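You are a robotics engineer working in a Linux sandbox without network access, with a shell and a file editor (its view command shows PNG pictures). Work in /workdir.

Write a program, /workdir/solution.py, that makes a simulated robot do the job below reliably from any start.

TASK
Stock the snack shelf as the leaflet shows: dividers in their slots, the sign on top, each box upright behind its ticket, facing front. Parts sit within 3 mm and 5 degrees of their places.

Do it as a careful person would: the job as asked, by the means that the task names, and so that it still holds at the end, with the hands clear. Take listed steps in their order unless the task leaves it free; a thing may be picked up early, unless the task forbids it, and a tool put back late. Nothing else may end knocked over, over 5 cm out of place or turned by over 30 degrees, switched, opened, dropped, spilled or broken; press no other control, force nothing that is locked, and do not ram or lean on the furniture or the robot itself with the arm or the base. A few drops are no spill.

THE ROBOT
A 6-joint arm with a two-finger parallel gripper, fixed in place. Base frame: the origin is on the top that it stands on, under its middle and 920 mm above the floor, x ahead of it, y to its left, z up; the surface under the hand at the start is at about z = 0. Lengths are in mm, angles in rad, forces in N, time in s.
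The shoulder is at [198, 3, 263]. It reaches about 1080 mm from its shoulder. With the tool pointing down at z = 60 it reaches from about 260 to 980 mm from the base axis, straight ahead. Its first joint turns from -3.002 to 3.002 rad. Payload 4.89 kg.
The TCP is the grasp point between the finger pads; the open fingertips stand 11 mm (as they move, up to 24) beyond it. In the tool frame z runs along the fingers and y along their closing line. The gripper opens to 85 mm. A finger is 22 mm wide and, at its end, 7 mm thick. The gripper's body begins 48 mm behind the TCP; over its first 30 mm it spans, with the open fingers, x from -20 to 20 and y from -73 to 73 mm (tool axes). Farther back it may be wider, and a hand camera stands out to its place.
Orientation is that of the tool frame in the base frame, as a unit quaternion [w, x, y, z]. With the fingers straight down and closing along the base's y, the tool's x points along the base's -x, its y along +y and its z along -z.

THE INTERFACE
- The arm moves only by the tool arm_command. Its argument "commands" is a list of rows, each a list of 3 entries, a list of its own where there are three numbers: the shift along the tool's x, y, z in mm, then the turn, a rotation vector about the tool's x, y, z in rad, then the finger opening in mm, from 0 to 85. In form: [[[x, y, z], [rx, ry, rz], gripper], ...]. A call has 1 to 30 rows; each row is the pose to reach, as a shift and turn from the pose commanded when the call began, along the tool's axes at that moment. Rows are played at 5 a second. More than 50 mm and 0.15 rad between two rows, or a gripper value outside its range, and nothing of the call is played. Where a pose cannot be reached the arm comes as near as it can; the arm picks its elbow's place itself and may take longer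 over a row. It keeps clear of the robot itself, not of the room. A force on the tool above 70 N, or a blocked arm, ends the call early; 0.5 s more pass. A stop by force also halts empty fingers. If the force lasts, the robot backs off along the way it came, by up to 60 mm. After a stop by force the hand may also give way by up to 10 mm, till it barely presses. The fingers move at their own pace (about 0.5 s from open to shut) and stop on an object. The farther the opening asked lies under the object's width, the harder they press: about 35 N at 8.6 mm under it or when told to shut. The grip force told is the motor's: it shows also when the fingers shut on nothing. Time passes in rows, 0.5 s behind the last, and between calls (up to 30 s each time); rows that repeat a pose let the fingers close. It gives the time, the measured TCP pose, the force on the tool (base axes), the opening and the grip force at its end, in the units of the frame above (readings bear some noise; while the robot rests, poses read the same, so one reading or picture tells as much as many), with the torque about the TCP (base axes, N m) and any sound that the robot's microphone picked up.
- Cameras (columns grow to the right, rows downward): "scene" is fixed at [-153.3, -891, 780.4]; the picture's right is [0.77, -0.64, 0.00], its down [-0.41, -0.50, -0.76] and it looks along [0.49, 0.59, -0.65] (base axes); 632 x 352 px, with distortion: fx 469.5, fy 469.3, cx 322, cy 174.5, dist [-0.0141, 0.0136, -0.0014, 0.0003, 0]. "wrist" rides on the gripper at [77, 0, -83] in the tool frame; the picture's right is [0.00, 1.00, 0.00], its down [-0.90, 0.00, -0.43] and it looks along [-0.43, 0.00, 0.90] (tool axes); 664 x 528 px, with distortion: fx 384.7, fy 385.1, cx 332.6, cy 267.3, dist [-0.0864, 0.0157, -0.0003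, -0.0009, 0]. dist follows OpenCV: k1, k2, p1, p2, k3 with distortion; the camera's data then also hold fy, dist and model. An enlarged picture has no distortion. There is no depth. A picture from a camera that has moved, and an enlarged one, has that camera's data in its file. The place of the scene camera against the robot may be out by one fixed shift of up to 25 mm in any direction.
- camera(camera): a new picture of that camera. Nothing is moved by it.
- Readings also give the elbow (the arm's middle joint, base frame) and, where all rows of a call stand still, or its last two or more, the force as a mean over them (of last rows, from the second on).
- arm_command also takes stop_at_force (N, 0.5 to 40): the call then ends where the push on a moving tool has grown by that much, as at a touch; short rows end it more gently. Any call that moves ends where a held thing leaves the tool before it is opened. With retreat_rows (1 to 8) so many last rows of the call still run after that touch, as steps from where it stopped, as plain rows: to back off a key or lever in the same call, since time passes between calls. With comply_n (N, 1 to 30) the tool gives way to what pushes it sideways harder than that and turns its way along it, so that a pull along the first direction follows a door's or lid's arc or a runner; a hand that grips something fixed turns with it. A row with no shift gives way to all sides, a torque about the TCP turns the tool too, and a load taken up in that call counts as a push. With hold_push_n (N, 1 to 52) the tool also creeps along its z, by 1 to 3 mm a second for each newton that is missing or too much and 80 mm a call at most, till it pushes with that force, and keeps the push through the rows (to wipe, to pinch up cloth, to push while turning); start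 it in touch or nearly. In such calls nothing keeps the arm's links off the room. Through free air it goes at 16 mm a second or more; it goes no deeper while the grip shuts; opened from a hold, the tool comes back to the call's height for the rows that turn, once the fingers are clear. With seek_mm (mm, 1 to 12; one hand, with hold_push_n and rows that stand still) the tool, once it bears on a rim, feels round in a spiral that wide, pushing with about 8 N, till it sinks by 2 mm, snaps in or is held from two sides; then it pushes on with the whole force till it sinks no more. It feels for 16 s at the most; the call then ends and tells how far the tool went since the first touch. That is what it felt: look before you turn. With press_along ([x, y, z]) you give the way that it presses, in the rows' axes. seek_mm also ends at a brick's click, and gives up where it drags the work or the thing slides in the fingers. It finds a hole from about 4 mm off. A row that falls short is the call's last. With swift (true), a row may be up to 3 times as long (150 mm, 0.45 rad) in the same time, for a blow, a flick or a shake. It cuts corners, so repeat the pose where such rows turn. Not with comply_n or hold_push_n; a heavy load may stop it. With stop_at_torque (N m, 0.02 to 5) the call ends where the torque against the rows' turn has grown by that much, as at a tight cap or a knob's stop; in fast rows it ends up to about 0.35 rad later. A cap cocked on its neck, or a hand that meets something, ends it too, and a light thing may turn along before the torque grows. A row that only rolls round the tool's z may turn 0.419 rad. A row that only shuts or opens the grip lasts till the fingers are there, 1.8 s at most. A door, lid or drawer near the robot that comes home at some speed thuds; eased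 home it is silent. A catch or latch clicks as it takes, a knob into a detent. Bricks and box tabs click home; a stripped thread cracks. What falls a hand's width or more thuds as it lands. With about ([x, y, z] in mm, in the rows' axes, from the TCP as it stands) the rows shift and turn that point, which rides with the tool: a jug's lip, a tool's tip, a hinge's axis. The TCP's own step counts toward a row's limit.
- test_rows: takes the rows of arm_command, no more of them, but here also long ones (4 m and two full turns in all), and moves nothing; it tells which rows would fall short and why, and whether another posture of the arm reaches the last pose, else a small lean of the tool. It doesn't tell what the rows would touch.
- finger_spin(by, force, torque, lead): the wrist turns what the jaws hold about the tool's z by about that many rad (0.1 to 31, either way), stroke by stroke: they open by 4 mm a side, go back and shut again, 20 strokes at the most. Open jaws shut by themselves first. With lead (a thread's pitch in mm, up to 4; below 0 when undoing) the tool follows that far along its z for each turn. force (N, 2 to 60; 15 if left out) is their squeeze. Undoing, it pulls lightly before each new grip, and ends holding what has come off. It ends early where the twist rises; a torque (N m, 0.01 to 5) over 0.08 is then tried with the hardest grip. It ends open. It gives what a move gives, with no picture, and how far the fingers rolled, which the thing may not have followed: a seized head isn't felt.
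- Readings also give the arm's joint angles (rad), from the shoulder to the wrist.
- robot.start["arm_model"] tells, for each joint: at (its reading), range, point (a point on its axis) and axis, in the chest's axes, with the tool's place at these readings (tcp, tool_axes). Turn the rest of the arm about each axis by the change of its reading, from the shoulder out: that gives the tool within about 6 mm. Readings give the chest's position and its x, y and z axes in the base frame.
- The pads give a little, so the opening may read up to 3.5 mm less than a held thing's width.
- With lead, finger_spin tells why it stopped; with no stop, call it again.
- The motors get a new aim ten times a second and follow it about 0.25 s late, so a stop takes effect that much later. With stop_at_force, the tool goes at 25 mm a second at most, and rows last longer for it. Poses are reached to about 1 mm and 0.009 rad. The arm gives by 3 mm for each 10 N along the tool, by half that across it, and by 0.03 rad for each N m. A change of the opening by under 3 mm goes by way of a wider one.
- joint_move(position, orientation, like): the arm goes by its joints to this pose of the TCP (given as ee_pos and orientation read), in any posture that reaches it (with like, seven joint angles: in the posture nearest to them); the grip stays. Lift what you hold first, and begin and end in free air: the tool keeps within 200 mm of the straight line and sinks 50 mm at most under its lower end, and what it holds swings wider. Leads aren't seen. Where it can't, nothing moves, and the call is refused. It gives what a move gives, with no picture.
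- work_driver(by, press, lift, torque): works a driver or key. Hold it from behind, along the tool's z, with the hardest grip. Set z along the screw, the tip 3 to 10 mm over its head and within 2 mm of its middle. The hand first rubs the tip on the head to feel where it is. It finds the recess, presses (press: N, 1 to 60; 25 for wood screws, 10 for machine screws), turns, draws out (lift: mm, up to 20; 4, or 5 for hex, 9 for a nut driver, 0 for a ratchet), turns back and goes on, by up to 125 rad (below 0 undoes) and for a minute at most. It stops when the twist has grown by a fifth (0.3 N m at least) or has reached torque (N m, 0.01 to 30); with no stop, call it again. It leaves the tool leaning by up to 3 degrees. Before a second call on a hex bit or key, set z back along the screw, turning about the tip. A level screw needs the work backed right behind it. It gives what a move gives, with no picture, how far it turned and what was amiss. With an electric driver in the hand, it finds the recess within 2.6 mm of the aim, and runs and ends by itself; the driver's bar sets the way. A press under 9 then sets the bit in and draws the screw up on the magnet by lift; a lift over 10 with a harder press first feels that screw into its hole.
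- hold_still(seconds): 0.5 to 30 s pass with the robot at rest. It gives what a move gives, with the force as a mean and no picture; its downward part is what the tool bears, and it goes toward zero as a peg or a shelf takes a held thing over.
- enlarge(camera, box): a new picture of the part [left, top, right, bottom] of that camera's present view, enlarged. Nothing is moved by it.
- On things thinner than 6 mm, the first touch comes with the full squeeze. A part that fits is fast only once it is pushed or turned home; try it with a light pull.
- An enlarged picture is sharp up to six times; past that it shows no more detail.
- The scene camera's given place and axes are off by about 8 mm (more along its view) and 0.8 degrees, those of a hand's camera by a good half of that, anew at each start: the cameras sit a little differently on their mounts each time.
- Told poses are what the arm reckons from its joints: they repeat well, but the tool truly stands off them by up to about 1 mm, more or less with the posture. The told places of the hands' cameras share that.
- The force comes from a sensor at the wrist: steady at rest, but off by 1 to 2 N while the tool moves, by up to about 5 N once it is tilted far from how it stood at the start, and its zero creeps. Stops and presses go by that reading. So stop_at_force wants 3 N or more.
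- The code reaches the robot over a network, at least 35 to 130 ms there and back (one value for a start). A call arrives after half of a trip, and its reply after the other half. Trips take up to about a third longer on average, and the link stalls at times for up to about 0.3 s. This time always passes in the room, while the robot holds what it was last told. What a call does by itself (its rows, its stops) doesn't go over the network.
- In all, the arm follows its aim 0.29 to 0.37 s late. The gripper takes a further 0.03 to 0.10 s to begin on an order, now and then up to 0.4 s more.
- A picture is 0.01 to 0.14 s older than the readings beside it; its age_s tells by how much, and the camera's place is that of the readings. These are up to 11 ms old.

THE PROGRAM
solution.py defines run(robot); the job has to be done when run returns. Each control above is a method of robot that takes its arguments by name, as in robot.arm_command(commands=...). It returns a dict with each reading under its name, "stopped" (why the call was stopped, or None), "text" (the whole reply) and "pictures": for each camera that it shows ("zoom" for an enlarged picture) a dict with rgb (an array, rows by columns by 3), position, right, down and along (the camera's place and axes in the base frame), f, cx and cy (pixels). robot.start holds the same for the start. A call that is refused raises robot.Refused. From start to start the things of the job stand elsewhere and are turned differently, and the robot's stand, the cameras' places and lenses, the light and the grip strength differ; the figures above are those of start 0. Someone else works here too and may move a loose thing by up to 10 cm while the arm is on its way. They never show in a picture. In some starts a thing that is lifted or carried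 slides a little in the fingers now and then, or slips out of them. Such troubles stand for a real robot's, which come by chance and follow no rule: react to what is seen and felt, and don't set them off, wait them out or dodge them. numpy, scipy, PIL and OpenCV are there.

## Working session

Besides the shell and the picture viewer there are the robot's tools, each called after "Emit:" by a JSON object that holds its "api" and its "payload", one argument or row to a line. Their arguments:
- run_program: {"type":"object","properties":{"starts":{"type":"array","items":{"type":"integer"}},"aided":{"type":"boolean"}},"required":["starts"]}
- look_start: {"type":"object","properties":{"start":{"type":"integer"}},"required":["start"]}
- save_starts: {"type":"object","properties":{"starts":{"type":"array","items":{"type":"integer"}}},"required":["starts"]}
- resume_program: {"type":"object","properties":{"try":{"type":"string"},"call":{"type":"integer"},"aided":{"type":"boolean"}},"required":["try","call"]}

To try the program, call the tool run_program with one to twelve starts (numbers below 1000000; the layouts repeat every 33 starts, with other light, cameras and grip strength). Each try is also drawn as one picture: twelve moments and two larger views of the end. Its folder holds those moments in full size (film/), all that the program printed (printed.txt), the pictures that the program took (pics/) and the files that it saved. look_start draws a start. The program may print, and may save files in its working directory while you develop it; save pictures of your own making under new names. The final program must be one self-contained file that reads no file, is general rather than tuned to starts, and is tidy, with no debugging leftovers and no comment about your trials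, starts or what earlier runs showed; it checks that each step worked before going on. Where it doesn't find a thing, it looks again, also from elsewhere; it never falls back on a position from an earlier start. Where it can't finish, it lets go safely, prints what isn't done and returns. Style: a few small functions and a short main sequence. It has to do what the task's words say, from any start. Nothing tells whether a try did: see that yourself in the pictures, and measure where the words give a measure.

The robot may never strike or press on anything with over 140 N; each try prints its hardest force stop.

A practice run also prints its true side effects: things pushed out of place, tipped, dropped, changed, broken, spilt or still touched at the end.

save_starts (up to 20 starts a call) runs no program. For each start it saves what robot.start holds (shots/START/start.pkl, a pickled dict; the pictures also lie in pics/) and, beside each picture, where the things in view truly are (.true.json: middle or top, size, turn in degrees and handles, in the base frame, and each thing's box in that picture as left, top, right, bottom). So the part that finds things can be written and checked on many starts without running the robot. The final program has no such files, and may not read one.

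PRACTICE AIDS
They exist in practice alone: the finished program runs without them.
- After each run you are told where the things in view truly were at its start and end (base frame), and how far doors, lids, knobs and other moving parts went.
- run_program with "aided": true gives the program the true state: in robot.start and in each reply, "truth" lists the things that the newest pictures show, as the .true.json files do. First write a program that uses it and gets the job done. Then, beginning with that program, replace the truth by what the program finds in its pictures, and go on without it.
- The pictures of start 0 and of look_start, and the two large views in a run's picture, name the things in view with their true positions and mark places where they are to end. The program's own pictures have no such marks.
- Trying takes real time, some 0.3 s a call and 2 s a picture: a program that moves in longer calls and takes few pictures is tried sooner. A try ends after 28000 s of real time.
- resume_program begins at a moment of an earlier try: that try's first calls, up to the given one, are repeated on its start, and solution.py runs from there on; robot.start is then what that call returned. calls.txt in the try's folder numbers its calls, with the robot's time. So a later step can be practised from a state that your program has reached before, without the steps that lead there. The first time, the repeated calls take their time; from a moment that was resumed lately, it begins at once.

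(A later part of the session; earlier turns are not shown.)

View /workdir/tmp/a.png

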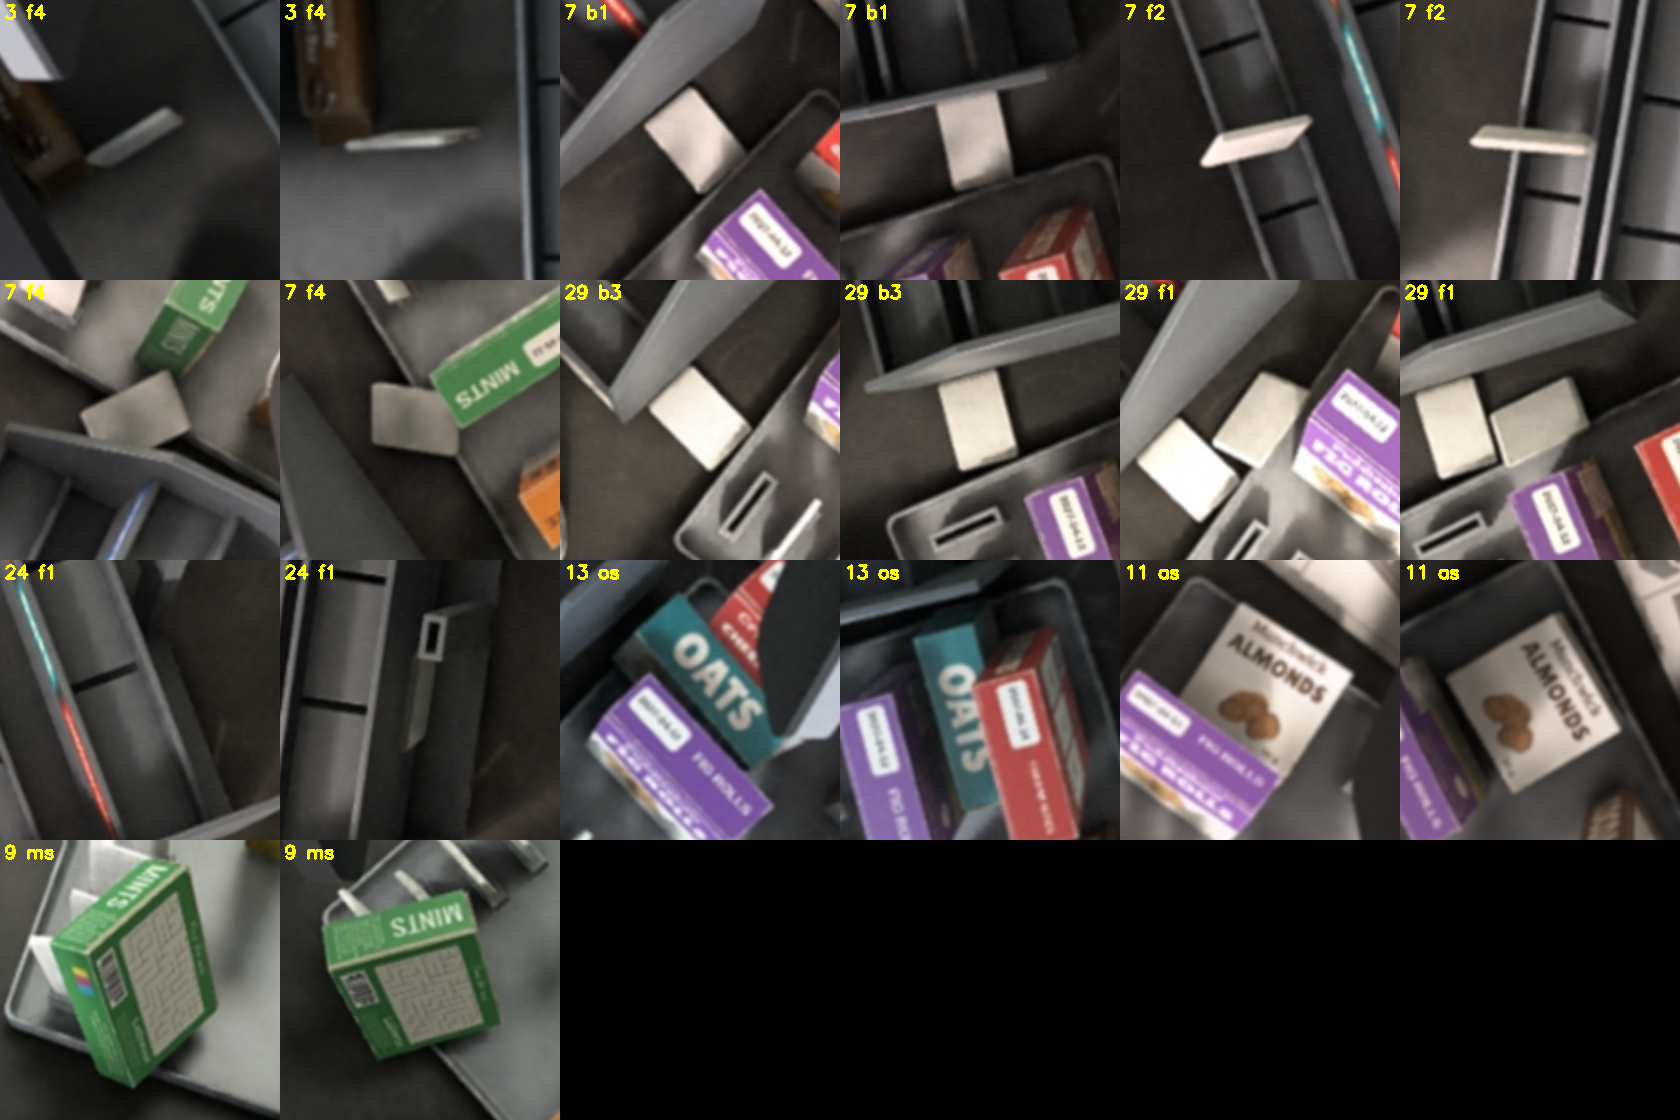

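```bash
cd /workdir; wc -l src/*.py; cat src/a_geometry.py src/b_vision.py
```

```text
  259 src/a_geometry.py
  281 src/b_vision.py
  182 src/c_arm.py
  490 src/d_job.py
  133 src/z_debug.py
 1345 total
"""Stock the snack shelf as its leaflet shows: dividers, sign, back row, front row.

Things are found by fitting their edges to wrist-camera pictures. Poses are 4 x 4 matrices in
mm, angles are in degrees unless said otherwise. A part's own frame lies in the middle of its
top: x along its width, y to its back, z up. The shelf's lies in the middle of its underside.
"""
from contextlib import suppress
from dataclasses import dataclass, field, replace
from functools import cached_property, lru_cache
from heapq import heappop, heappush
from itertools import groupby, islice, product

import cv2
import numpy as np
from numpy.linalg import inv, norm
from scipy.optimize import least_squares
from scipy.spatial.transform import Rotation


# ---------------------------------------------------------------- geometry

def frame(rotation, position):
    result = np.eye(4)
    result[:3, :3], result[:3, 3] = rotation.as_matrix(), position
    return result


def pose(x=0, y=0, z=0, yaw=0, pitch=0, roll=0):
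    return frame(Rotation.from_euler("ZYX", [yaw, pitch, roll], degrees=True), (x, y, z))


def twist(six):
    """The pose for a shift and a rotation vector."""
    return frame(Rotation.from_rotvec(six[3:], degrees=True), six[:3])


def offset(a, b):
    """Shift and rotation vector from pose a to pose b, in a's axes."""
    step = inv(a) @ b
    return np.r_[step[:3, 3], Rotation.from_matrix(step[:3, :3]).as_rotvec(degrees=True)]


def apply(transform, points):
    return points @ transform[:3, :3].T + transform[:3, 3]


def heading(transform):
    """How far a pose is turned about the vertical, judged by its y axis."""
    return np.degrees(np.arctan2(-transform[0, 1], transform[1, 1]))


def bearing(transform):
    """The direction in which a pose lies from the robot."""
    return np.degrees(np.arctan2(transform[1, 3], transform[0, 3]))


def facing(transform):
    """The pose turned by a quarter, so that its x axis points away from the robot."""
    return transform @ pose(yaw=90 if transform[:2, 1] @ transform[:2, 3] > 0 else -90)


def block(x0, x1, y0, y1, z0, z1):
    return x0, x1, [(y0, z0), (y1, z0), (y1, z1), (y0, z1)]


def patch(x0, x1, y0, y1, z0=0, z1=0):
    """Points spread over a rectangle."""
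    axes = [np.linspace(a, b, 1 + int(abs(b - a) / 2)) for a, b in ((x0, x1), (y0, y1), (z0, z1))]
    return np.array(list(product(*axes)))


class Shape:
    """Convex prisms along x, each (x0, x1, counter-clockwise outline in y and z)."""

    def __init__(self, prisms, spacing=3.0):
        points, ways, planes, corners = [], [], [], []
        for x0, x1, outline in prisms:
            ends = [np.array([(x, y, z) for y, z in outline], float) for x in (x0, x1)]
            edges = {(*a, *b) for a, b in zip(*ends)}
            edges |= {(*end[i - 1], *end[i]) for end in ends for i in range(len(end))}
            for a, b in (np.reshape(edge, (2, 3)) for edge in sorted(edges)):
                if norm(b - a) > 1:
                    count = int(np.ceil(norm(b - a) / spacing))
                    points += list(a + np.outer((np.arange(count) + 0.5) / count, b - a))
                    ways += [(b - a) / norm(b - a)] * count
            faces = [(-1, 0, 0, x0), (1, 0, 0, -x1)]
            for a, b in zip(np.roll(ends[0], 1, 0), ends[0]):
                out = np.cross(b - a, (1, 0, 0)) / norm(b - a)
                faces.append((*out, -out @ a))
            planes.append((faces + faces)[:7])
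            corners.append(np.vstack(ends))
        self.points, self.ways = np.array(points), np.array(ways)
        self.planes, self.corners = np.array(planes), corners

    def faces(self, where):
        return self.planes @ inv(where)


def distance(points, faces):
    """A lower bound of each point's distance from the solids; below zero inside them."""
    return (faces[..., :3] @ points.T + faces[..., 3:]).max(1).min(0)


def hidden(points, eye, faces):
    """Which points a solid hides from the eye."""
    a = faces[..., :3] @ points.T + faces[..., 3:] + 0.15
    b = faces[..., :3] @ eye[:, None] + faces[..., 3:] + 0.15
    cut = a / (a - b + 1e-12)
    enters = np.where((a > 0) & (b < 0), cut, 0).max(1)
    leaves = np.where((a < 0) & (b > 0), cut, 1).min(1)
    return ((enters < leaves) & ~((a > 0) & (b > 0)).any(1)).any(0)


# ---------------------------------------------------------------- the things

TRAY_FLOOR = 4
WHITE = None
HALF_TURN = pose(yaw=180)
# Each tier of the shelf: the middle of its lane, its floor, its slots, and its boxes from left
# to right as (name, width, height, hue, saturation, the side of the lid that bears the date
# label, a grip in N that does not harm the contents, and how far the box gives under it).
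TIERS = [
    (20.3, 78, (-103.9, -29.3, 51.3, 113.9),
     [("pretzels", 88, 100, 217, 0.56, 1, 9, 0.5), ("wafers", 66, 96, 50, 0.69, 1, 3.2, 0.5),
      ("cocoa", 72, 104, 22, 0.46, 1, 9, 0.5), ("oats", 54, 92, 182, 0.49, 1, 9, 0.5),
      ("cheese bites", 78, 100, 3, 0.6, -1, 9, 0.5)]),
    (-54.8, 22, (-137.9, -51.3, 23.3, 119.9),
     [("gummies", 54, 60, 343, 0.33, -1, 4.8, 4), ("mints", 78, 70, 120, 0.39, -1, 9, 0.5),
      ("toffee", 66, 66, 30, 0.7, -1, 9, 0.5), ("fig rolls", 88, 74, 275, 0.41, -1, 4.2, 4),
      ("almonds", 72, 68, 0, 0, 1, 9, 0.5)]),
]
INNER_END, SLOT_DEPTH, SOCKET_Y, SOCKET_TOP, SOCKET_DEPTH = 198.2, 14, 69.4, 112, 26


@dataclass(eq=False)
class Thing:
    name: str
    shape: Shape
    size: tuple                                   # width, thickness, height
    outline: Shape                                # the edges that show while it stands
    top: Shape = None                             # those of them that tell its place best
    skin: np.ndarray = None                       # points in print that show between the fingers
    paint: list = field(default_factory=list)     # (colour, weight, points)
    lettering: np.ndarray = None                  # points in print that a half turn would miss
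    place: np.ndarray = None                      # where it belongs, in the shelf's frame
    socket: float = 0                             # how deep it plugs in there
    reversible: bool = False                      # whether it may go in either way round
    force: float = 20                             # how hard the fingers may press it (N)
    give: float = 0.5                             # how far it yields to that
    depth: float = 0                              # how far they should reach down its sides
    fallen: bool = False                          # whether it stands in for a part on its side
    at: np.ndarray = None                         # where it was last seen
    near: np.ndarray = None                       # where it was lost from sight
    done: bool = False


def make_shelf():
    end, wall = INNER_END, [(-76.3, 0), (76.3, 0), (76.3, 112), (-1.4, 112), (-76.3, 50)]
    prisms = [(-end - 5, -end, wall), (end, end + 5, wall)]
    for y, floor, slots, _ in TIERS:
        prisms += [block(-end, end, y - 21.8, y - 18, 0, floor + 12),
                   block(-end, end, y + 18, y + 21.8, 0, floor + 12),
                   block(-end, end, y - 18, y + 18, 0, floor)]
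        prisms += [block(x - 2.3, x + 2.3, y - 18, y + 18, floor - 0.5, floor) for x in slots]
    for x in (-70, 70):
        prisms += [block(x - a, x + a, SOCKET_Y - b, SOCKET_Y + b, low, SOCKET_TOP)
                   for a, b, low in ((9.8, 5.2, 0), (6.8, 2.3, SOCKET_TOP - 0.5))]
    shape = Shape(prisms, spacing=5)
    return Thing("shelf", shape, (406, 153, 0), shape)


def make_divider(name, x, y, floor):
    around = [patch(-15, 15, 6, 8), patch(-15, 15, -8, -6),
              patch(20, 28, -2, 2), patch(-28, -20, -2, 2)]
    paint = [(WHITE, 1, patch(-15, 15, -1, 1)), (WHITE, -1, np.vstack(around))]
    whole, upper = (Shape([block(-x, x, -2, 2, -z, 0)], 1.4) for x, z in ((17, 52), (16.5, 52 - SLOT_DEPTH)))
    return Thing(name, whole, (34, 4, 52), upper, upper, None, paint, socket=SLOT_DEPTH, depth=32,
                 place=pose(x, y, floor - SLOT_DEPTH + 52, yaw=90), reversible=True)


def make_sign():
    whole, upper = (Shape([block(-100, 100, -2, 2, -50, 0), block(-76, -64, -2, 2, -z, -50),
                           block(64, 76, -2, 2, -z, -50)], 2) for z in (145, 145 - SOCKET_DEPTH))
    paint = [(WHITE, 1, patch(-98, 98, -1, 1)),
             (WHITE, -0.7, np.vstack([patch(-98, 98, 5, 7), patch(-98, 98, -7, -5)]))]
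    return Thing("sign", whole, (200, 4, 145), upper, upper, None, paint, socket=SOCKET_DEPTH, depth=46,
                 place=pose(0, SOCKET_Y, SOCKET_TOP - SOCKET_DEPTH + 145))


def make_box(name, width, height, hue, saturation, side, force, give, x, y, floor):
    """On a coloured lid the date label and the fold of the flap show as edges."""
    half, label = width / 2 - 0.4, sorted((0.088 * width * side, 0.459 * width * side))
    plain = patch(2 - half, half - 2, -13, -6)
    folds, labels, paint = (-14.6, 14.6), [], [(WHITE, 1, plain)]
    if saturation:
        folds, labels = (-14.6, -12.4, 14.6), [block(*label, -3.5, 9.9, -0.5, 0)]
        paint = [((hue, saturation), 0.7, plain),
                 (WHITE, 0.3, patch(label[0] + 1, label[1] - 1, -2, 9))]
    panels = [block(-half, half, a, b, -height, 0) for a, b in zip(folds, folds[1:])]
    whole = Shape([block(-half, half, -15, 15, -height, 0)])
    skin = np.vstack([patch(2 - half, half - 2, -11, 11)]
                     + [patch(x, x, -11, 11, 3 - height, -3) for x in (-half, half)])
    return Thing(name, whole, (width, 30, height), Shape(panels + labels, 2.5),
                 Shape([block(-half, half, -14.6, 14.6, -0.5, 0)] + labels, 1.5), skin, paint,
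                 patch(6 - half, half - 6, 2.2, 4.4),
                 place=pose(x, y, floor + height), force=force, give=give, depth=40)


@lru_cache
def fallen_forms(part):
    """Stand-ins for a part that lies on another side. Turning their x axis up stands the part
    up, or brings it a quarter turn nearer to that."""
    (x, y, z), (width, _, height), forms = np.eye(3), part.size, []
    sides = [(y, z if width < 80 else x)] + [(x, z), (-z, x)] * (not part.socket)
    for up, new_up in sides * (width < 100):
        axes = np.array([new_up, np.cross(up, new_up), up]).T
        a, b, c = size = tuple(int(side) for side in part.size @ abs(axes))
        inside = pose(z=-height / 2) @ frame(Rotation.from_matrix(axes), up * c / 2)
        shape = Shape([block(-a / 2, a / 2, -b / 2, b / 2, -c, 0)], 2)
        paint = [(part.paint[0][0], 1, patch(2 - a / 2, a / 2 - 2, 2 - b / 2, b / 2 - 2))]
        form = Thing(part.name, shape, size, shape, shape, None, paint, force=part.force, give=part.give,
                     depth=min(c - 1, 40), socket=part.socket, reversible=part.reversible, fallen=True)
        if part.socket:
            form.place = part.place @ inside
        else:
            form.lettering = apply(inv(inside), patch(6 - width / 2, width / 2 - 6, -4, 4))
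        forms.append(form)
    return forms


def make_steps():
    """The parts of each of the leaflet's steps."""
    dividers, boxes = [], []
    for row, (y, floor, slots, snacks) in zip(("back", "front"), TIERS):
        dividers.append([make_divider(f"{row} divider {i + 1}", x, y, floor)
                         for i, x in enumerate(slots)])
        sides = np.array([-INNER_END - 2, *slots, INNER_END + 2])
        boxes.append([make_box(*snack, x, y, floor)
                      for snack, x in zip(snacks, (sides[:-1] + sides[1:]) / 2)])
    return dividers + [[make_sign()]] + boxes


def fingertip(opening):
    """How far the fingertips stand beyond the TCP."""
    return 24.4 - 13.4 * ((opening - 8) / 77) ** 2


@lru_cache
def hand_shape(opening):
    """Fingers, links and body, then the wrist and the camera, in the tool frame."""
    y, tip, knuckle = opening / 2, fingertip(opening), 62 + 0.13 * opening
    right = [(11, [(y, tip - 38), (y + 7.5, tip - 38), (y + 7.5, tip), (y, tip)]),
             (14, [(y, tip - 56), (y + 31, tip - 51), (y + 7.5, tip - 33), (y, tip - 33)]),
             (20, [(8, -90), (knuckle, -90), (knuckle, -64), (y + 31, tip - 51), (y, tip - 51)])]
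    prisms = [(-x, x, side) for x, outline in right
              for side in (outline, [(-a, b) for a, b in outline[::-1]])]
    prisms += [block(-20, 20, -38, 38, -78, -48), block(-40, 40, -40, 40, -200, -78),
               block(40, 100, -45, 45, -115, -75)]
    return Shape(prisms, spacing=6)


# ---------------------------------------------------------------- seeing

MARGIN = np.array([24, 16])     # pixels by which a picture grows as it is undistorted


def sample(image, pixels):
    """Values of an image at pixels given as an array of rows by columns by 2."""
    return cv2.remap(image, pixels.astype(np.float32), None, cv2.INTER_LINEAR,
                     borderMode=cv2.BORDER_REPLICATE).astype(np.float32)


def likeness(rgb, colour):
    """From 0 to 1: how well pixels match a hue and saturation, or white, in any light."""
    hue, saturation, value = cv2.split(cv2.cvtColor(np.float32(rgb) / 255, cv2.COLOR_RGB2HSV))
    if colour is WHITE:
        return np.clip(1.6 * value - 0.5, 0, 1) * np.clip(1.6 - 4 * saturation, 0, 1)
    off_hue = ((hue - colour[0] + 180) % 360 - 180) / (4 + 3 / colour[1])
    off_saturation = np.log((saturation + 0.02) / colour[1]) / 0.4
    return np.exp(-0.5 * (off_hue ** 2 + off_saturation ** 2)) * np.clip(value / 0.15 - 1, 0, 1)


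class View:
    """A wrist picture without distortion. `mount` is the camera's error, shared by all views."""

    def __init__(self, picture, tool, opening, mount):
        axes = np.array([picture["right"], picture["down"], picture["along"]]).T
        self.told = frame(Rotation.from_matrix(axes), picture["position"])
        self.tool, self.mount = tool, mount
        lens = np.array([[picture["f"], 0, picture["cx"]],
                         [0, picture.get("fy", picture["f"]), picture["cy"]], [0, 0, 1]])
        rows, columns = picture["rgb"].shape[:2]
        self.lens = lens.copy()
        self.lens[:2, 2] += MARGIN
        x, y = cv2.initUndistortRectifyMap(lens, np.array(picture.get("dist", np.zeros(5))), None,
                                           self.lens, (columns, rows) + 2 * MARGIN, cv2.CV_32FC1)
        rgb = cv2.remap(picture["rgb"], x, y, cv2.INTER_CUBIC, borderMode=cv2.BORDER_REPLICATE)
        rgb = cv2.GaussianBlur(np.float32(rgb), (0, 0), 0.7)
        self.rgb = np.uint8(rgb.round())
        self.slopes = [np.int16(cv2.Sobel(rgb, -1, dx, 1 - dx).round()) for dx in (1, 0)]
        self.level = np.int16(8 * (cv2.blur(rgb.mean(2), (7, 7)) + 25))     # scaled like the slopes
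        free = ((x > 2) & (y > 2) & (x < columns - 3) & (y < rows - 3)).astype(np.uint8)
        for corners in hand_shape(round(opening)).corners[:7]:
            outline = cv2.convexHull(self.project(apply(tool, corners)).astype(np.int32))
            cv2.fillConvexPoly(free, outline, 0)
        self.free = cv2.erode(free, np.ones((9, 9)), borderValue=0)

    @property
    def camera(self):
        return self.told @ self.mount

    def project(self, points):
        rays = apply(inv(self.camera), points) @ self.lens.T
        return rays[:, :2] / np.maximum(rays[:, 2:], 1)

    def shows(self, points, faces):
        seen = sample(self.free, self.project(points)[None])[0] > 0.5
        seen[seen] = ~hidden(points[seen], self.camera[:3, 3], faces)
        return seen

    @cached_property
    def level_edges(self):
        """Edge strength times cos and sin of twice the heading that a level edge would have."""
        dx, dy = np.float32(self.slopes)
        twice = ((dx + 1j * dy) ** 2).sum(2)
        slope = np.sqrt(twice)
        v, u = np.indices(slope.shape)
        line = np.dstack([slope.real, slope.imag, -slope.real * u - slope.imag * v])
        normal = line @ (self.lens @ self.camera[:3, :3].T)
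        angle = 2 * np.arctan2(normal[..., 1], normal[..., 0])
        strength = abs(slope) / (abs(slope) + 0.08 * self.level)
        return np.dstack([-strength * np.cos(angle), -strength * np.sin(angle)]).astype(np.float32)


def from_above(views, images, corner, cells, cell, z):
    """The mean of the views' images on a level grid of square cells at height z."""
    total, count = 0, np.float32(0.2)
    grid = np.array([[cell, 0, corner[0]], [0, cell, corner[1]], [0, 0, z], [0, 0, 1]])
    for view, image in zip(views, images):
        warp = view.lens @ inv(view.camera)[:3] @ grid
        blur = 0.5 * cell * view.lens[0, 0] / max(view.camera[2, 3] - z, 50)
        seen, values = (cv2.warpPerspective(layer, warp, (cells, cells), flags=cv2.WARP_INVERSE_MAP
                                            | cv2.INTER_LINEAR).reshape(cells, cells, -1)
                        for layer in (view.free, cv2.GaussianBlur(image, (0, 0), blur)))
        total, count = total + seen * values, count + seen
    return total / count


def search(thing, views, guess, radius, cell, turn=180, keep=4):
    """The likeliest poses within a radius and a turn about the vertical from the guess."""
    tilt = pose(z=guess[2, 3], yaw=-heading(guess)) @ pose(*-guess[:3, 3]) @ guess
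    points, ways = apply(tilt, thing.outline.points), thing.outline.ways @ tilt[:3, :3].T
    top = (abs(ways[:, 2]) < 0.1) & (distance(points + (0, 0, 1), thing.shape.faces(tilt)) > 0.5)
    points, ways = points[top], np.exp(2j * np.arctan2(ways[top, 1], ways[top, 0]))
    rim = int((norm(points[:, :2], axis=1).max() + 15) / cell)
    inner = int(radius / cell)
    grid = guess[:2, 3] - (inner + rim) * cell, 2 * (inner + rim) + 1, cell
    edges, layers = [view.level_edges for view in views], []
    for z in np.unique(points[:, 2].round()):
        level = points[:, 2].round() == z
        layers.append((from_above(views, edges, *grid, z), points[level], ways[level] / len(ways)))
    for colour, weight, spots in thing.paint:
        spots, images = apply(tilt, spots), [likeness(view.rgb, colour) for view in views]
        layers.append((from_above(views, images, *grid, spots[:, 2].max()), spots,
                       np.full(len(spots), 0.6 * weight / len(spots))))
    yaws = heading(guess) + np.linspace(-turn, turn, 2 + int(turn * rim / 50))
    best, best_yaw = np.full((2, 2 * inner + 1, 2 * inner + 1), -1, np.float32)
    for yaw in yaws:
        score = 0
        for image, spots, weights in layers:
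            if np.iscomplexobj(weights):
                weights = (weights * np.exp(2j * np.radians(yaw))).view(float)
            kernel = np.zeros((2 * rim + 1, 2 * rim + 1, image.shape[2]), np.float32)
            u, v = (apply(pose(yaw=yaw), spots)[:, :2] / cell + rim).round().astype(int).T
            np.add.at(kernel, (v, u), weights.reshape(len(spots), -1))
            score = score + cv2.matchTemplate(image, kernel, cv2.TM_CCORR)
        best_yaw[score > best], best = yaw, np.maximum(score, best)
    v, u = np.nonzero(best == cv2.dilate(best, np.ones((9, 9))))
    return [pose(*guess[:2, 3] + (np.array([u[i], v[i]]) - inner) * cell, 0, best_yaw[v[i], u[i]])
            @ tilt for i in np.argsort(-best[v, u])[:keep]]


def edge_profiles(shape, where, view, others, steps):
    """For each visible edge point: the picture's edges at those steps (mm) across it, and how
    far the point moves across for each of the six ways to move the shape."""
    points = apply(where, shape.points)
    seen = view.shows(points, np.vstack([shape.faces(where), *others]))
    if not seen.any():
        return np.zeros((0, len(steps))), np.zeros((0, 6))
    points, pixels = points[seen], view.project(points[seen])
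    along = view.project(points + shape.ways[seen] @ where[:3, :3].T) - pixels
    along /= norm(along, axis=1, keepdims=True) + 1e-9
    across = along[:, ::-1] * (1, -1)
    scale = np.maximum(view.lens[0, 0] / apply(inv(view.camera), points)[:, 2:], 1.6)
    moves = [((view.project(apply(where @ twist(0.1 * way), shape.points[seen])) - pixels)
              * across).sum(1) for way in np.eye(6)]
    probes = pixels[:, None] + (scale * steps)[..., None] * across[:, None]
    dx, dy = (sample(slope, probes) for slope in view.slopes)
    crossing, running = (norm(dx * way[:, None, :1] + dy * way[:, None, 1:], axis=2)
                         for way in (across, along))
    peaks = (crossing >= np.roll(crossing, 1, 1)) & (crossing > np.roll(crossing, -1, 1))
    peaks[:, [0, -1]] = False
    slope = (np.maximum(crossing - running, 0) / sample(view.level, probes)) ** 2
    return peaks * slope / (slope + 0.04 ** 2), np.array(moves).T / (0.1 * scale)


def fit(shape, start, views, slack, reaches=(5, 2.5, 1.5), others=()):
    """Move a shape onto the pictures' edges. `slack` is the doubt about the start pose in its
    six ways. Gives the pose and the share of its visible edges that the pictures bear out."""
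    shift, stiffness = np.zeros(6), np.diag(1 / np.maximum(slack, 1e-3) ** 2)
    for reach in reaches:
        steps = np.linspace(-reach, reach, 41)
        peaks, moves = map(np.vstack, zip(*(
            edge_profiles(shape, start @ twist(shift), view, others, steps) for view in views)))
        change = np.zeros(6)
        for spread in np.geomspace(reach / 2, reach / 5, 10):
            pull = peaks * np.exp(-0.5 * ((steps - (moves @ change)[:, None]) / spread) ** 2)
            trust = pull.sum(1) / (pull.sum(1) + 0.4)
            aims = pull @ steps / (pull.sum(1) + 1e-9)
            change = np.linalg.solve(moves.T * trust @ moves + stiffness,
                                     moves.T @ (trust * aims) - stiffness @ shift)
        shift += change
    near = abs(steps - (moves @ change)[:, None]) < 0.8
    return start @ twist(shift), (peaks * near).max(1).sum() / (len(peaks) + 8)


def mean_over(points, faces, views, measure, unseen):
    """The mean of measure(view, pixels) over a patch; views count by how large they show it."""
    total, weight = 20 * unseen, 20
    for view in views:
        pixels = view.project(points[view.shows(points, faces)]).astype(np.float32)
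        if len(pixels) > 2:
            area = cv2.contourArea(cv2.convexHull(pixels))
            total, weight = total + area * measure(view, pixels[None]).mean(), weight + area
    return total / weight


def looks_right(thing, where, views, others):
    """How well a thing's colours and its lettering show, were it at that pose."""
    def colour_match(colour):
        return lambda view, pixels: likeness(sample(view.rgb, pixels), colour)

    def print_contrast(view, pixels):
        slope = norm(np.dstack([sample(slope, pixels) for slope in view.slopes]), axis=2)
        return slope / (slope + 0.1 * sample(view.level, pixels))

    faces = np.vstack([thing.shape.faces(where), *others])
    colours = sum(weight * mean_over(apply(where, spots), faces, views, colour_match(colour), 0)
                  for colour, weight, spots in thing.paint)
    if thing.lettering is None:
        return colours, 0
    return colours, mean_over(apply(where, thing.lettering), faces, views, print_contrast, 0.25)


def sightings(part, views, guess, radius, others, keep=4, slack=(0.3, 0, 0)):
    """Convincing poses of a part near a guess as (rating, pose), the best first. `slack` is the
    doubt about its height and its two ways of leaning."""
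    found, plain = [], part.lettering is None
    cell = 1.5 if radius < 200 else 2.5
    for start in search(part, views, guess, radius, cell, 90 if plain else 180, keep) + [guess]:
        for turned in [start] if plain else [start, start @ HALF_TURN]:
            where, support = fit(part.outline, turned, views, (3, 3, *slack, 4), others=others)
            colours, lettering = looks_right(part, where, views, others)
            rating = support * np.sqrt(max(colours, 0))
            if rating > 0.25:
                found.append((rating + lettering / 2, where))
    return sorted(found, key=lambda one: -one[0])


def fit_top(part, guess, view, others):
    """The exact pose of a standing part, from its top; and how well the view bears it out."""
    return max((fit(part.top, guess @ pose(x), [view], (1.5, 1, 0.1, 0, 0, 1), (2, 1.5), others)
                for x in ((0,) if part.skin is None else (-3, -1.5, 0, 1.5, 3))), key=lambda one: one[1])


def print_marks(view):
    """Pixels and descriptors of small marks in the strip of a view between the fingers."""
    grey = np.log(view.rgb.mean(2, np.float32) + 20)
    detail = np.tanh(6 * (grey - cv2.GaussianBlur(grey, (0, 0), 5)))
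    strip = abs(np.indices(grey.shape)[1] - view.lens[0, 2]) < 110
    marks, looks = cv2.SIFT_create(nOctaveLayers=5).detectAndCompute(np.uint8(128 + 127 * detail),
                                                                      np.uint8(strip))
    return np.array([mark.pt for mark in marks]), looks


def fit_hold(part, held, first, view):
    """How a box sits in the fingers, judged by its print, which sat at `held` in the first view.
    It may have slid down, or turned round the pads. Also gives how many marks bear that out."""
    def moved(move):
        return pose(z=5, pitch=move[2]) @ pose(z=-5) @ held @ pose(move[0], 0, -move[1])

    def misses(move):
        return (first.project(apply(first.tool @ moved(move), points)) - pixels).ravel()

    (before, looks), (after, new_looks) = print_marks(first), print_marks(view)
    pairs = [(a.queryIdx, a.trainIdx) for a, b in cv2.BFMatcher().knnMatch(looks, new_looks, k=2)
             if a.distance < 0.8 * b.distance]
    if not pairs:
        return held, 0
    before, after = (pixels[index] for pixels, index in zip((before, after), np.transpose(pairs)))
    where = first.tool @ held
    skin = part.skin[~hidden(apply(where, part.skin), first.camera[:3, 3], part.shape.faces(where))]
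    apart = before[:, None] - first.project(apply(where, skin))
    nearest, on_box = norm(apart, axis=2).argmin(1), norm(apart, axis=2).min(1) < 8
    points, pixels = skin[nearest][on_box], (after - apart[range(len(apart)), nearest])[on_box]
    if len(points) < 3:
        return held, 0
    fits = [least_squares(misses, (0, slide, 0), loss="cauchy") for slide in (0, 10, 20)]
    best = min(fits, key=lambda one: one.cost)
    return moved(best.x), (norm(best.fun.reshape(-1, 2), axis=1) < 2).sum()


def bare_spots(shelf, views):
    """Places on the table behind the shelf, those that the views show to be plainest first."""
    edges = [np.minimum(norm(np.dstack(view.slopes), axis=2) / view.level, 0.2) for view in views]
    clutter = cv2.GaussianBlur(from_above(views, edges, (-800, -800), 320, 5, 0), (0, 0), 11)
    spots = apply(facing(shelf.at), np.mgrid[160:201:40, -120:121:40, :1].reshape(3, -1).T)[:, :2]
    return sorted(spots, key=lambda spot: clutter[tuple(((spot[::-1] + 800) / 5).astype(int))])


def calibrate(shelf, views):
    """Find the camera's mount error and the shelf's pose from views of the shelf."""
    def misses(values):
        views[0].mount[:] = twist(values[:6])
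        where = shelf.at @ pose(*values[6:])
        return np.concatenate([(view.project(apply(where, points)) - pixels).ravel() / 10
                               for view, points, pixels in matches] + [values[8:9]])

    for slack in (3, 1):
        matches = []
        for view in views:
            guess = search(shelf, [view], shelf.at, 24, 2, turn=4)[0] if slack > 1 else shelf.at
            where = fit(shelf.shape, guess, [view], slack * np.array([1, 1, 1, 0.2, 0.2, 0.3]),
                        (4, 3, 2, 1.5))[0]
            seen = view.shows(apply(where, shelf.shape.points), shelf.shape.faces(where))
            points = shelf.shape.points[seen]
            matches.append((view, points, view.project(apply(where, points))))
        values = least_squares(misses, np.r_[offset(np.eye(4), views[0].mount), np.zeros(4)]).x
        misses(values)
        shelf.at = shelf.at @ pose(*values[6:])
```

```bash
cd /workdir; cat src/c_arm.py
```

```text
# ---------------------------------------------------------------- the arm

DOWN = pose(pitch=180)      # fingers straight down, the camera toward -x
CRUISE = 118                # whatever crosses the table stays above this height
SAG = 22                    # room for a load to slide down in the fingers
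CEILING = 372               # the TCP stays below this one


class Trouble(Exception):
    """A step did not work."""


def joints(tool, flipped):
    """The six joint angles (rad) for a tool pose, elbow up, with the wrist flipped or not."""
    wrist = tool[:3, 3] - 242.1 * tool[:3, 2] - (60, 0, 263)
    pan = np.arctan2(wrist[1], wrist[0]) - np.arcsin(134 / max(norm(wrist[:2]), 134))
    ahead, side = np.array([[np.cos(pan), np.sin(pan), 0], [-np.sin(pan), np.cos(pan), 0]])
    sign = -1 if flipped else 1
    link = sign * np.cross(tool[:3, 2], side)
    link /= norm(link)
    out, up = (wrist - 100 * link) @ ahead, wrist[2] - 100 * link[2]
    elbow = np.arccos(np.clip((out ** 2 + up ** 2 - 425 ** 2 - 392 ** 2) / (2 * 425 * 392), -1, 1))
    lift = np.arctan2(out, up) - np.arctan2(392 * np.sin(elbow), 425 + 392 * np.cos(elbow))
    bend = lift + elbow + np.arctan2(sign * link[2], sign * link @ ahead) - np.pi * flipped
    return np.array([pan, lift, elbow, bend, sign * np.arccos(tool[:3, 2] @ side),
                     np.arctan2(link @ tool[:3, 1], -link @ tool[:3, 0])])


def reachable(tool, flipped, spare=0.0):
    """Whether the joints allow a pose, with so many rad to spare."""
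    _, _, elbow, bend, _, roll = joints(tool, flipped)
    off_axis = norm(tool[:2, 3] - 242.1 * tool[:2, 2] - (60, 0))
    return (0.2 < elbow < 2.79 - spare and bend > spare - 1.14 and abs(roll) < 3.03 - 3 * spare
            and off_axis > 145)


def arm_room(tool, flipped):
    """How far the hand keeps from the middle of the upper arm."""
    pan, lift = np.degrees(joints(tool, flipped)[:2])
    upper_arm = pose(60, 0, 263, yaw=pan, pitch=lift) @ pose(y=137)
    points = apply(inv(upper_arm) @ tool, hand_shape(85).points)
    return norm(np.minimum(points, (np.inf, np.inf, 0)), axis=1).min()


def raised(tool, by=0, to=-np.inf):
    return pose(z=max(by, to - tool[2, 3])) @ tool


def highest(tool, z, flipped):
    """The tool raised as near to the height z as the joints allow."""
    lifted = (raised(tool, to=height) for height in np.arange(z, tool[2, 3], -10))
    return next((up for up in lifted if reachable(up, flipped, 0.01)), tool)


def line(a, b, flipped, step=42):
    """Poses from a to b, on an arc round the base, turning the way that the wrist allows."""
    change = np.degrees(joints(b, flipped) - joints(a, flipped))
    swing, turn = bearing(b) - bearing(a), heading(b) - heading(a)
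    turn += 360 * round((change[0] - change[5] - turn) / 360)
    tilt = offset(a, pose(yaw=-turn) @ b)[3:]
    shift = (pose(yaw=-swing) @ b - a)[:3, 3]
    length = np.hypot(norm(shift), np.radians(swing) * max(norm(a[:2, 3]), norm(b[:2, 3])))
    count = 1 + int(max(length, 6 * (abs(turn) + norm(tilt))) / step)
    path = []
    for t in np.arange(1, count + 1) / count:
        path.append(pose(yaw=t * turn) @ a @ twist([0, 0, 0, *t * tilt]))
        path[-1][:3, 3] = apply(pose(yaw=t * swing), a[:3, 3] + t * shift)
    return path


def through(stations, flipped, step=42):
    return [tool for a, b in zip(stations, stations[1:]) if not np.allclose(a, b)
            for tool in line(a, b, flipped, step)]


def gap(shape, where, things):
    """How near a shape at that pose comes to the things."""
    points, faces, least = apply(where, shape.points), shape.faces(where), 99
    for thing in things:
        if norm(thing.at[:2, 3] - where[:2, 3]) < thing.size[0] / 2 + 150:
            least = min(least, distance(points, thing.shape.faces(thing.at)).min(),
                        distance(apply(thing.at, thing.shape.points), faces).min())
    return least


class Arm:
    def __init__(self, robot):
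        self.robot, self.mount, self.opening = robot, np.eye(4), 85
        self.read(robot.start)
        self.grip(0)
        self.stiffness = self.force / 11        # N for each mm that the fingers are told to pinch

    def call(self, control, **arguments):
        try:
            return getattr(self.robot, control)(**arguments)
        except self.robot.Refused as refusal:
            raise Trouble(f"{control} was refused: {refusal}") from refusal

    def read(self, reply):
        self.tool = frame(Rotation.from_quat(np.roll(reply["orientation"], -1)), reply["ee_pos"])
        self.width, self.flipped = reply["width"], reply["joint angles"][5] < 0
        self.force = reply["grasp_force"]
        self.holding = self.width > 1 and self.force > 1.2
        return reply.get("stopped")

    def rows(self, path):
        rows, turn = [], np.zeros(3)
        for step in (offset(self.tool, tool) for tool in path):
            long_way = step[3:] * (1 - 360 / (norm(step[3:]) + 1e-9))
            turn = min(step[3:], long_way, key=lambda one: norm(one - turn))
            rows.append([step[:3].tolist(), np.radians(turn).tolist(), float(self.opening)])
        return rows

    def allows(self, *paths):
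        """Ask the robot whether it can follow paths, one after the other, without meeting itself."""
        sparse = [tool for path in paths
                  for tool in path[::-1][::1 + len(path) // (30 // len(paths))][::-1]]
        rows = [row for row in self.rows(sparse) if norm(row[1]) < 5.9]     # a full turn has no axis
        return "every row" in self.call("test_rows", commands=rows)["text"]

    def follow(self, path, **stops):
        """Play a path; gives the reason if it was stopped."""
        for first in range(0, len(path), 24):
            piece = path[first:first + 24]
            rows = self.rows(piece + piece[-1:])
            stopped = self.read(self.call("arm_command", commands=rows, **stops))
            if stopped or norm(offset(piece[-1], self.tool)) > 6:
                return stopped or "the arm fell short"
        return None

    def play(self, path, **stops):
        stopped = self.follow(path, **stops)
        if stopped:
            raise Trouble(stopped)

    def move(self, goal, step=42, **stops):
        self.play(line(self.tool, goal, self.flipped, step), **stops)

    def descend(self, goal, above, step, force):
        """Go over a goal, then down to so far above it; tells whether a touch came first."""
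        stations = [self.tool, raised(goal, to=self.tool[2, 3]), raised(goal, above)]
        return bool(self.follow(through(stations, self.flipped, step), stop_at_force=force))

    def grip(self, opening):
        self.opening = min(opening, 85)
        self.follow([self.tool] * 2)

    def squeeze(self, part, span):
        self.grip(max(span - part.give - part.force / self.stiffness, 0))

    def held_fast(self, way):
        """Whether the load resists a small move sideways, as it does in a socket."""
        start = raised(self.tool, 1.5)
        self.move(start)
        stopped = self.follow(line(start, pose(*5 * way) @ start, self.flipped, 0.7), stop_at_force=4)
        self.move(start)
        return bool(stopped) and self.holding

    def feel_in(self):
        """Press down and feel round for the opening that the held part has missed."""
        self.read(self.call("arm_command", commands=self.rows([self.tool] * 10), hold_push_n=8,
                            seek_mm=4, press_along=(-self.tool[2, :3]).tolist()))

    def flip_wrist(self):
        angles = np.insert(joints(self.tool, not self.flipped), 2, 0)
        quaternion = np.roll(Rotation.from_matrix(self.tool[:3, :3]).as_quat(), 1)
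        self.read(self.call("joint_move", position=self.tool[:3, 3].tolist(),
                            orientation=quaternion.tolist(), like=angles.tolist()))

    def look(self, at=None):
        """A view from where the hand is; enlarged round a point, if one is given."""
        picture = self.call("camera", camera="wrist")["pictures"]["wrist"]
        view = View(picture, self.tool, self.width, self.mount)
        if at is not None:
            size = np.array(picture["rgb"].shape[1::-1])
            corner = np.clip(view.project(at[None])[0] - MARGIN - size / 6, 0, size * 2 / 3)
            box = np.r_[corner, corner + size / 3].astype(int).tolist()
            picture = self.call("enlarge", camera="wrist", box=box)["pictures"]["zoom"]
            view = View(picture, self.tool, self.width, self.mount)
        return view
```

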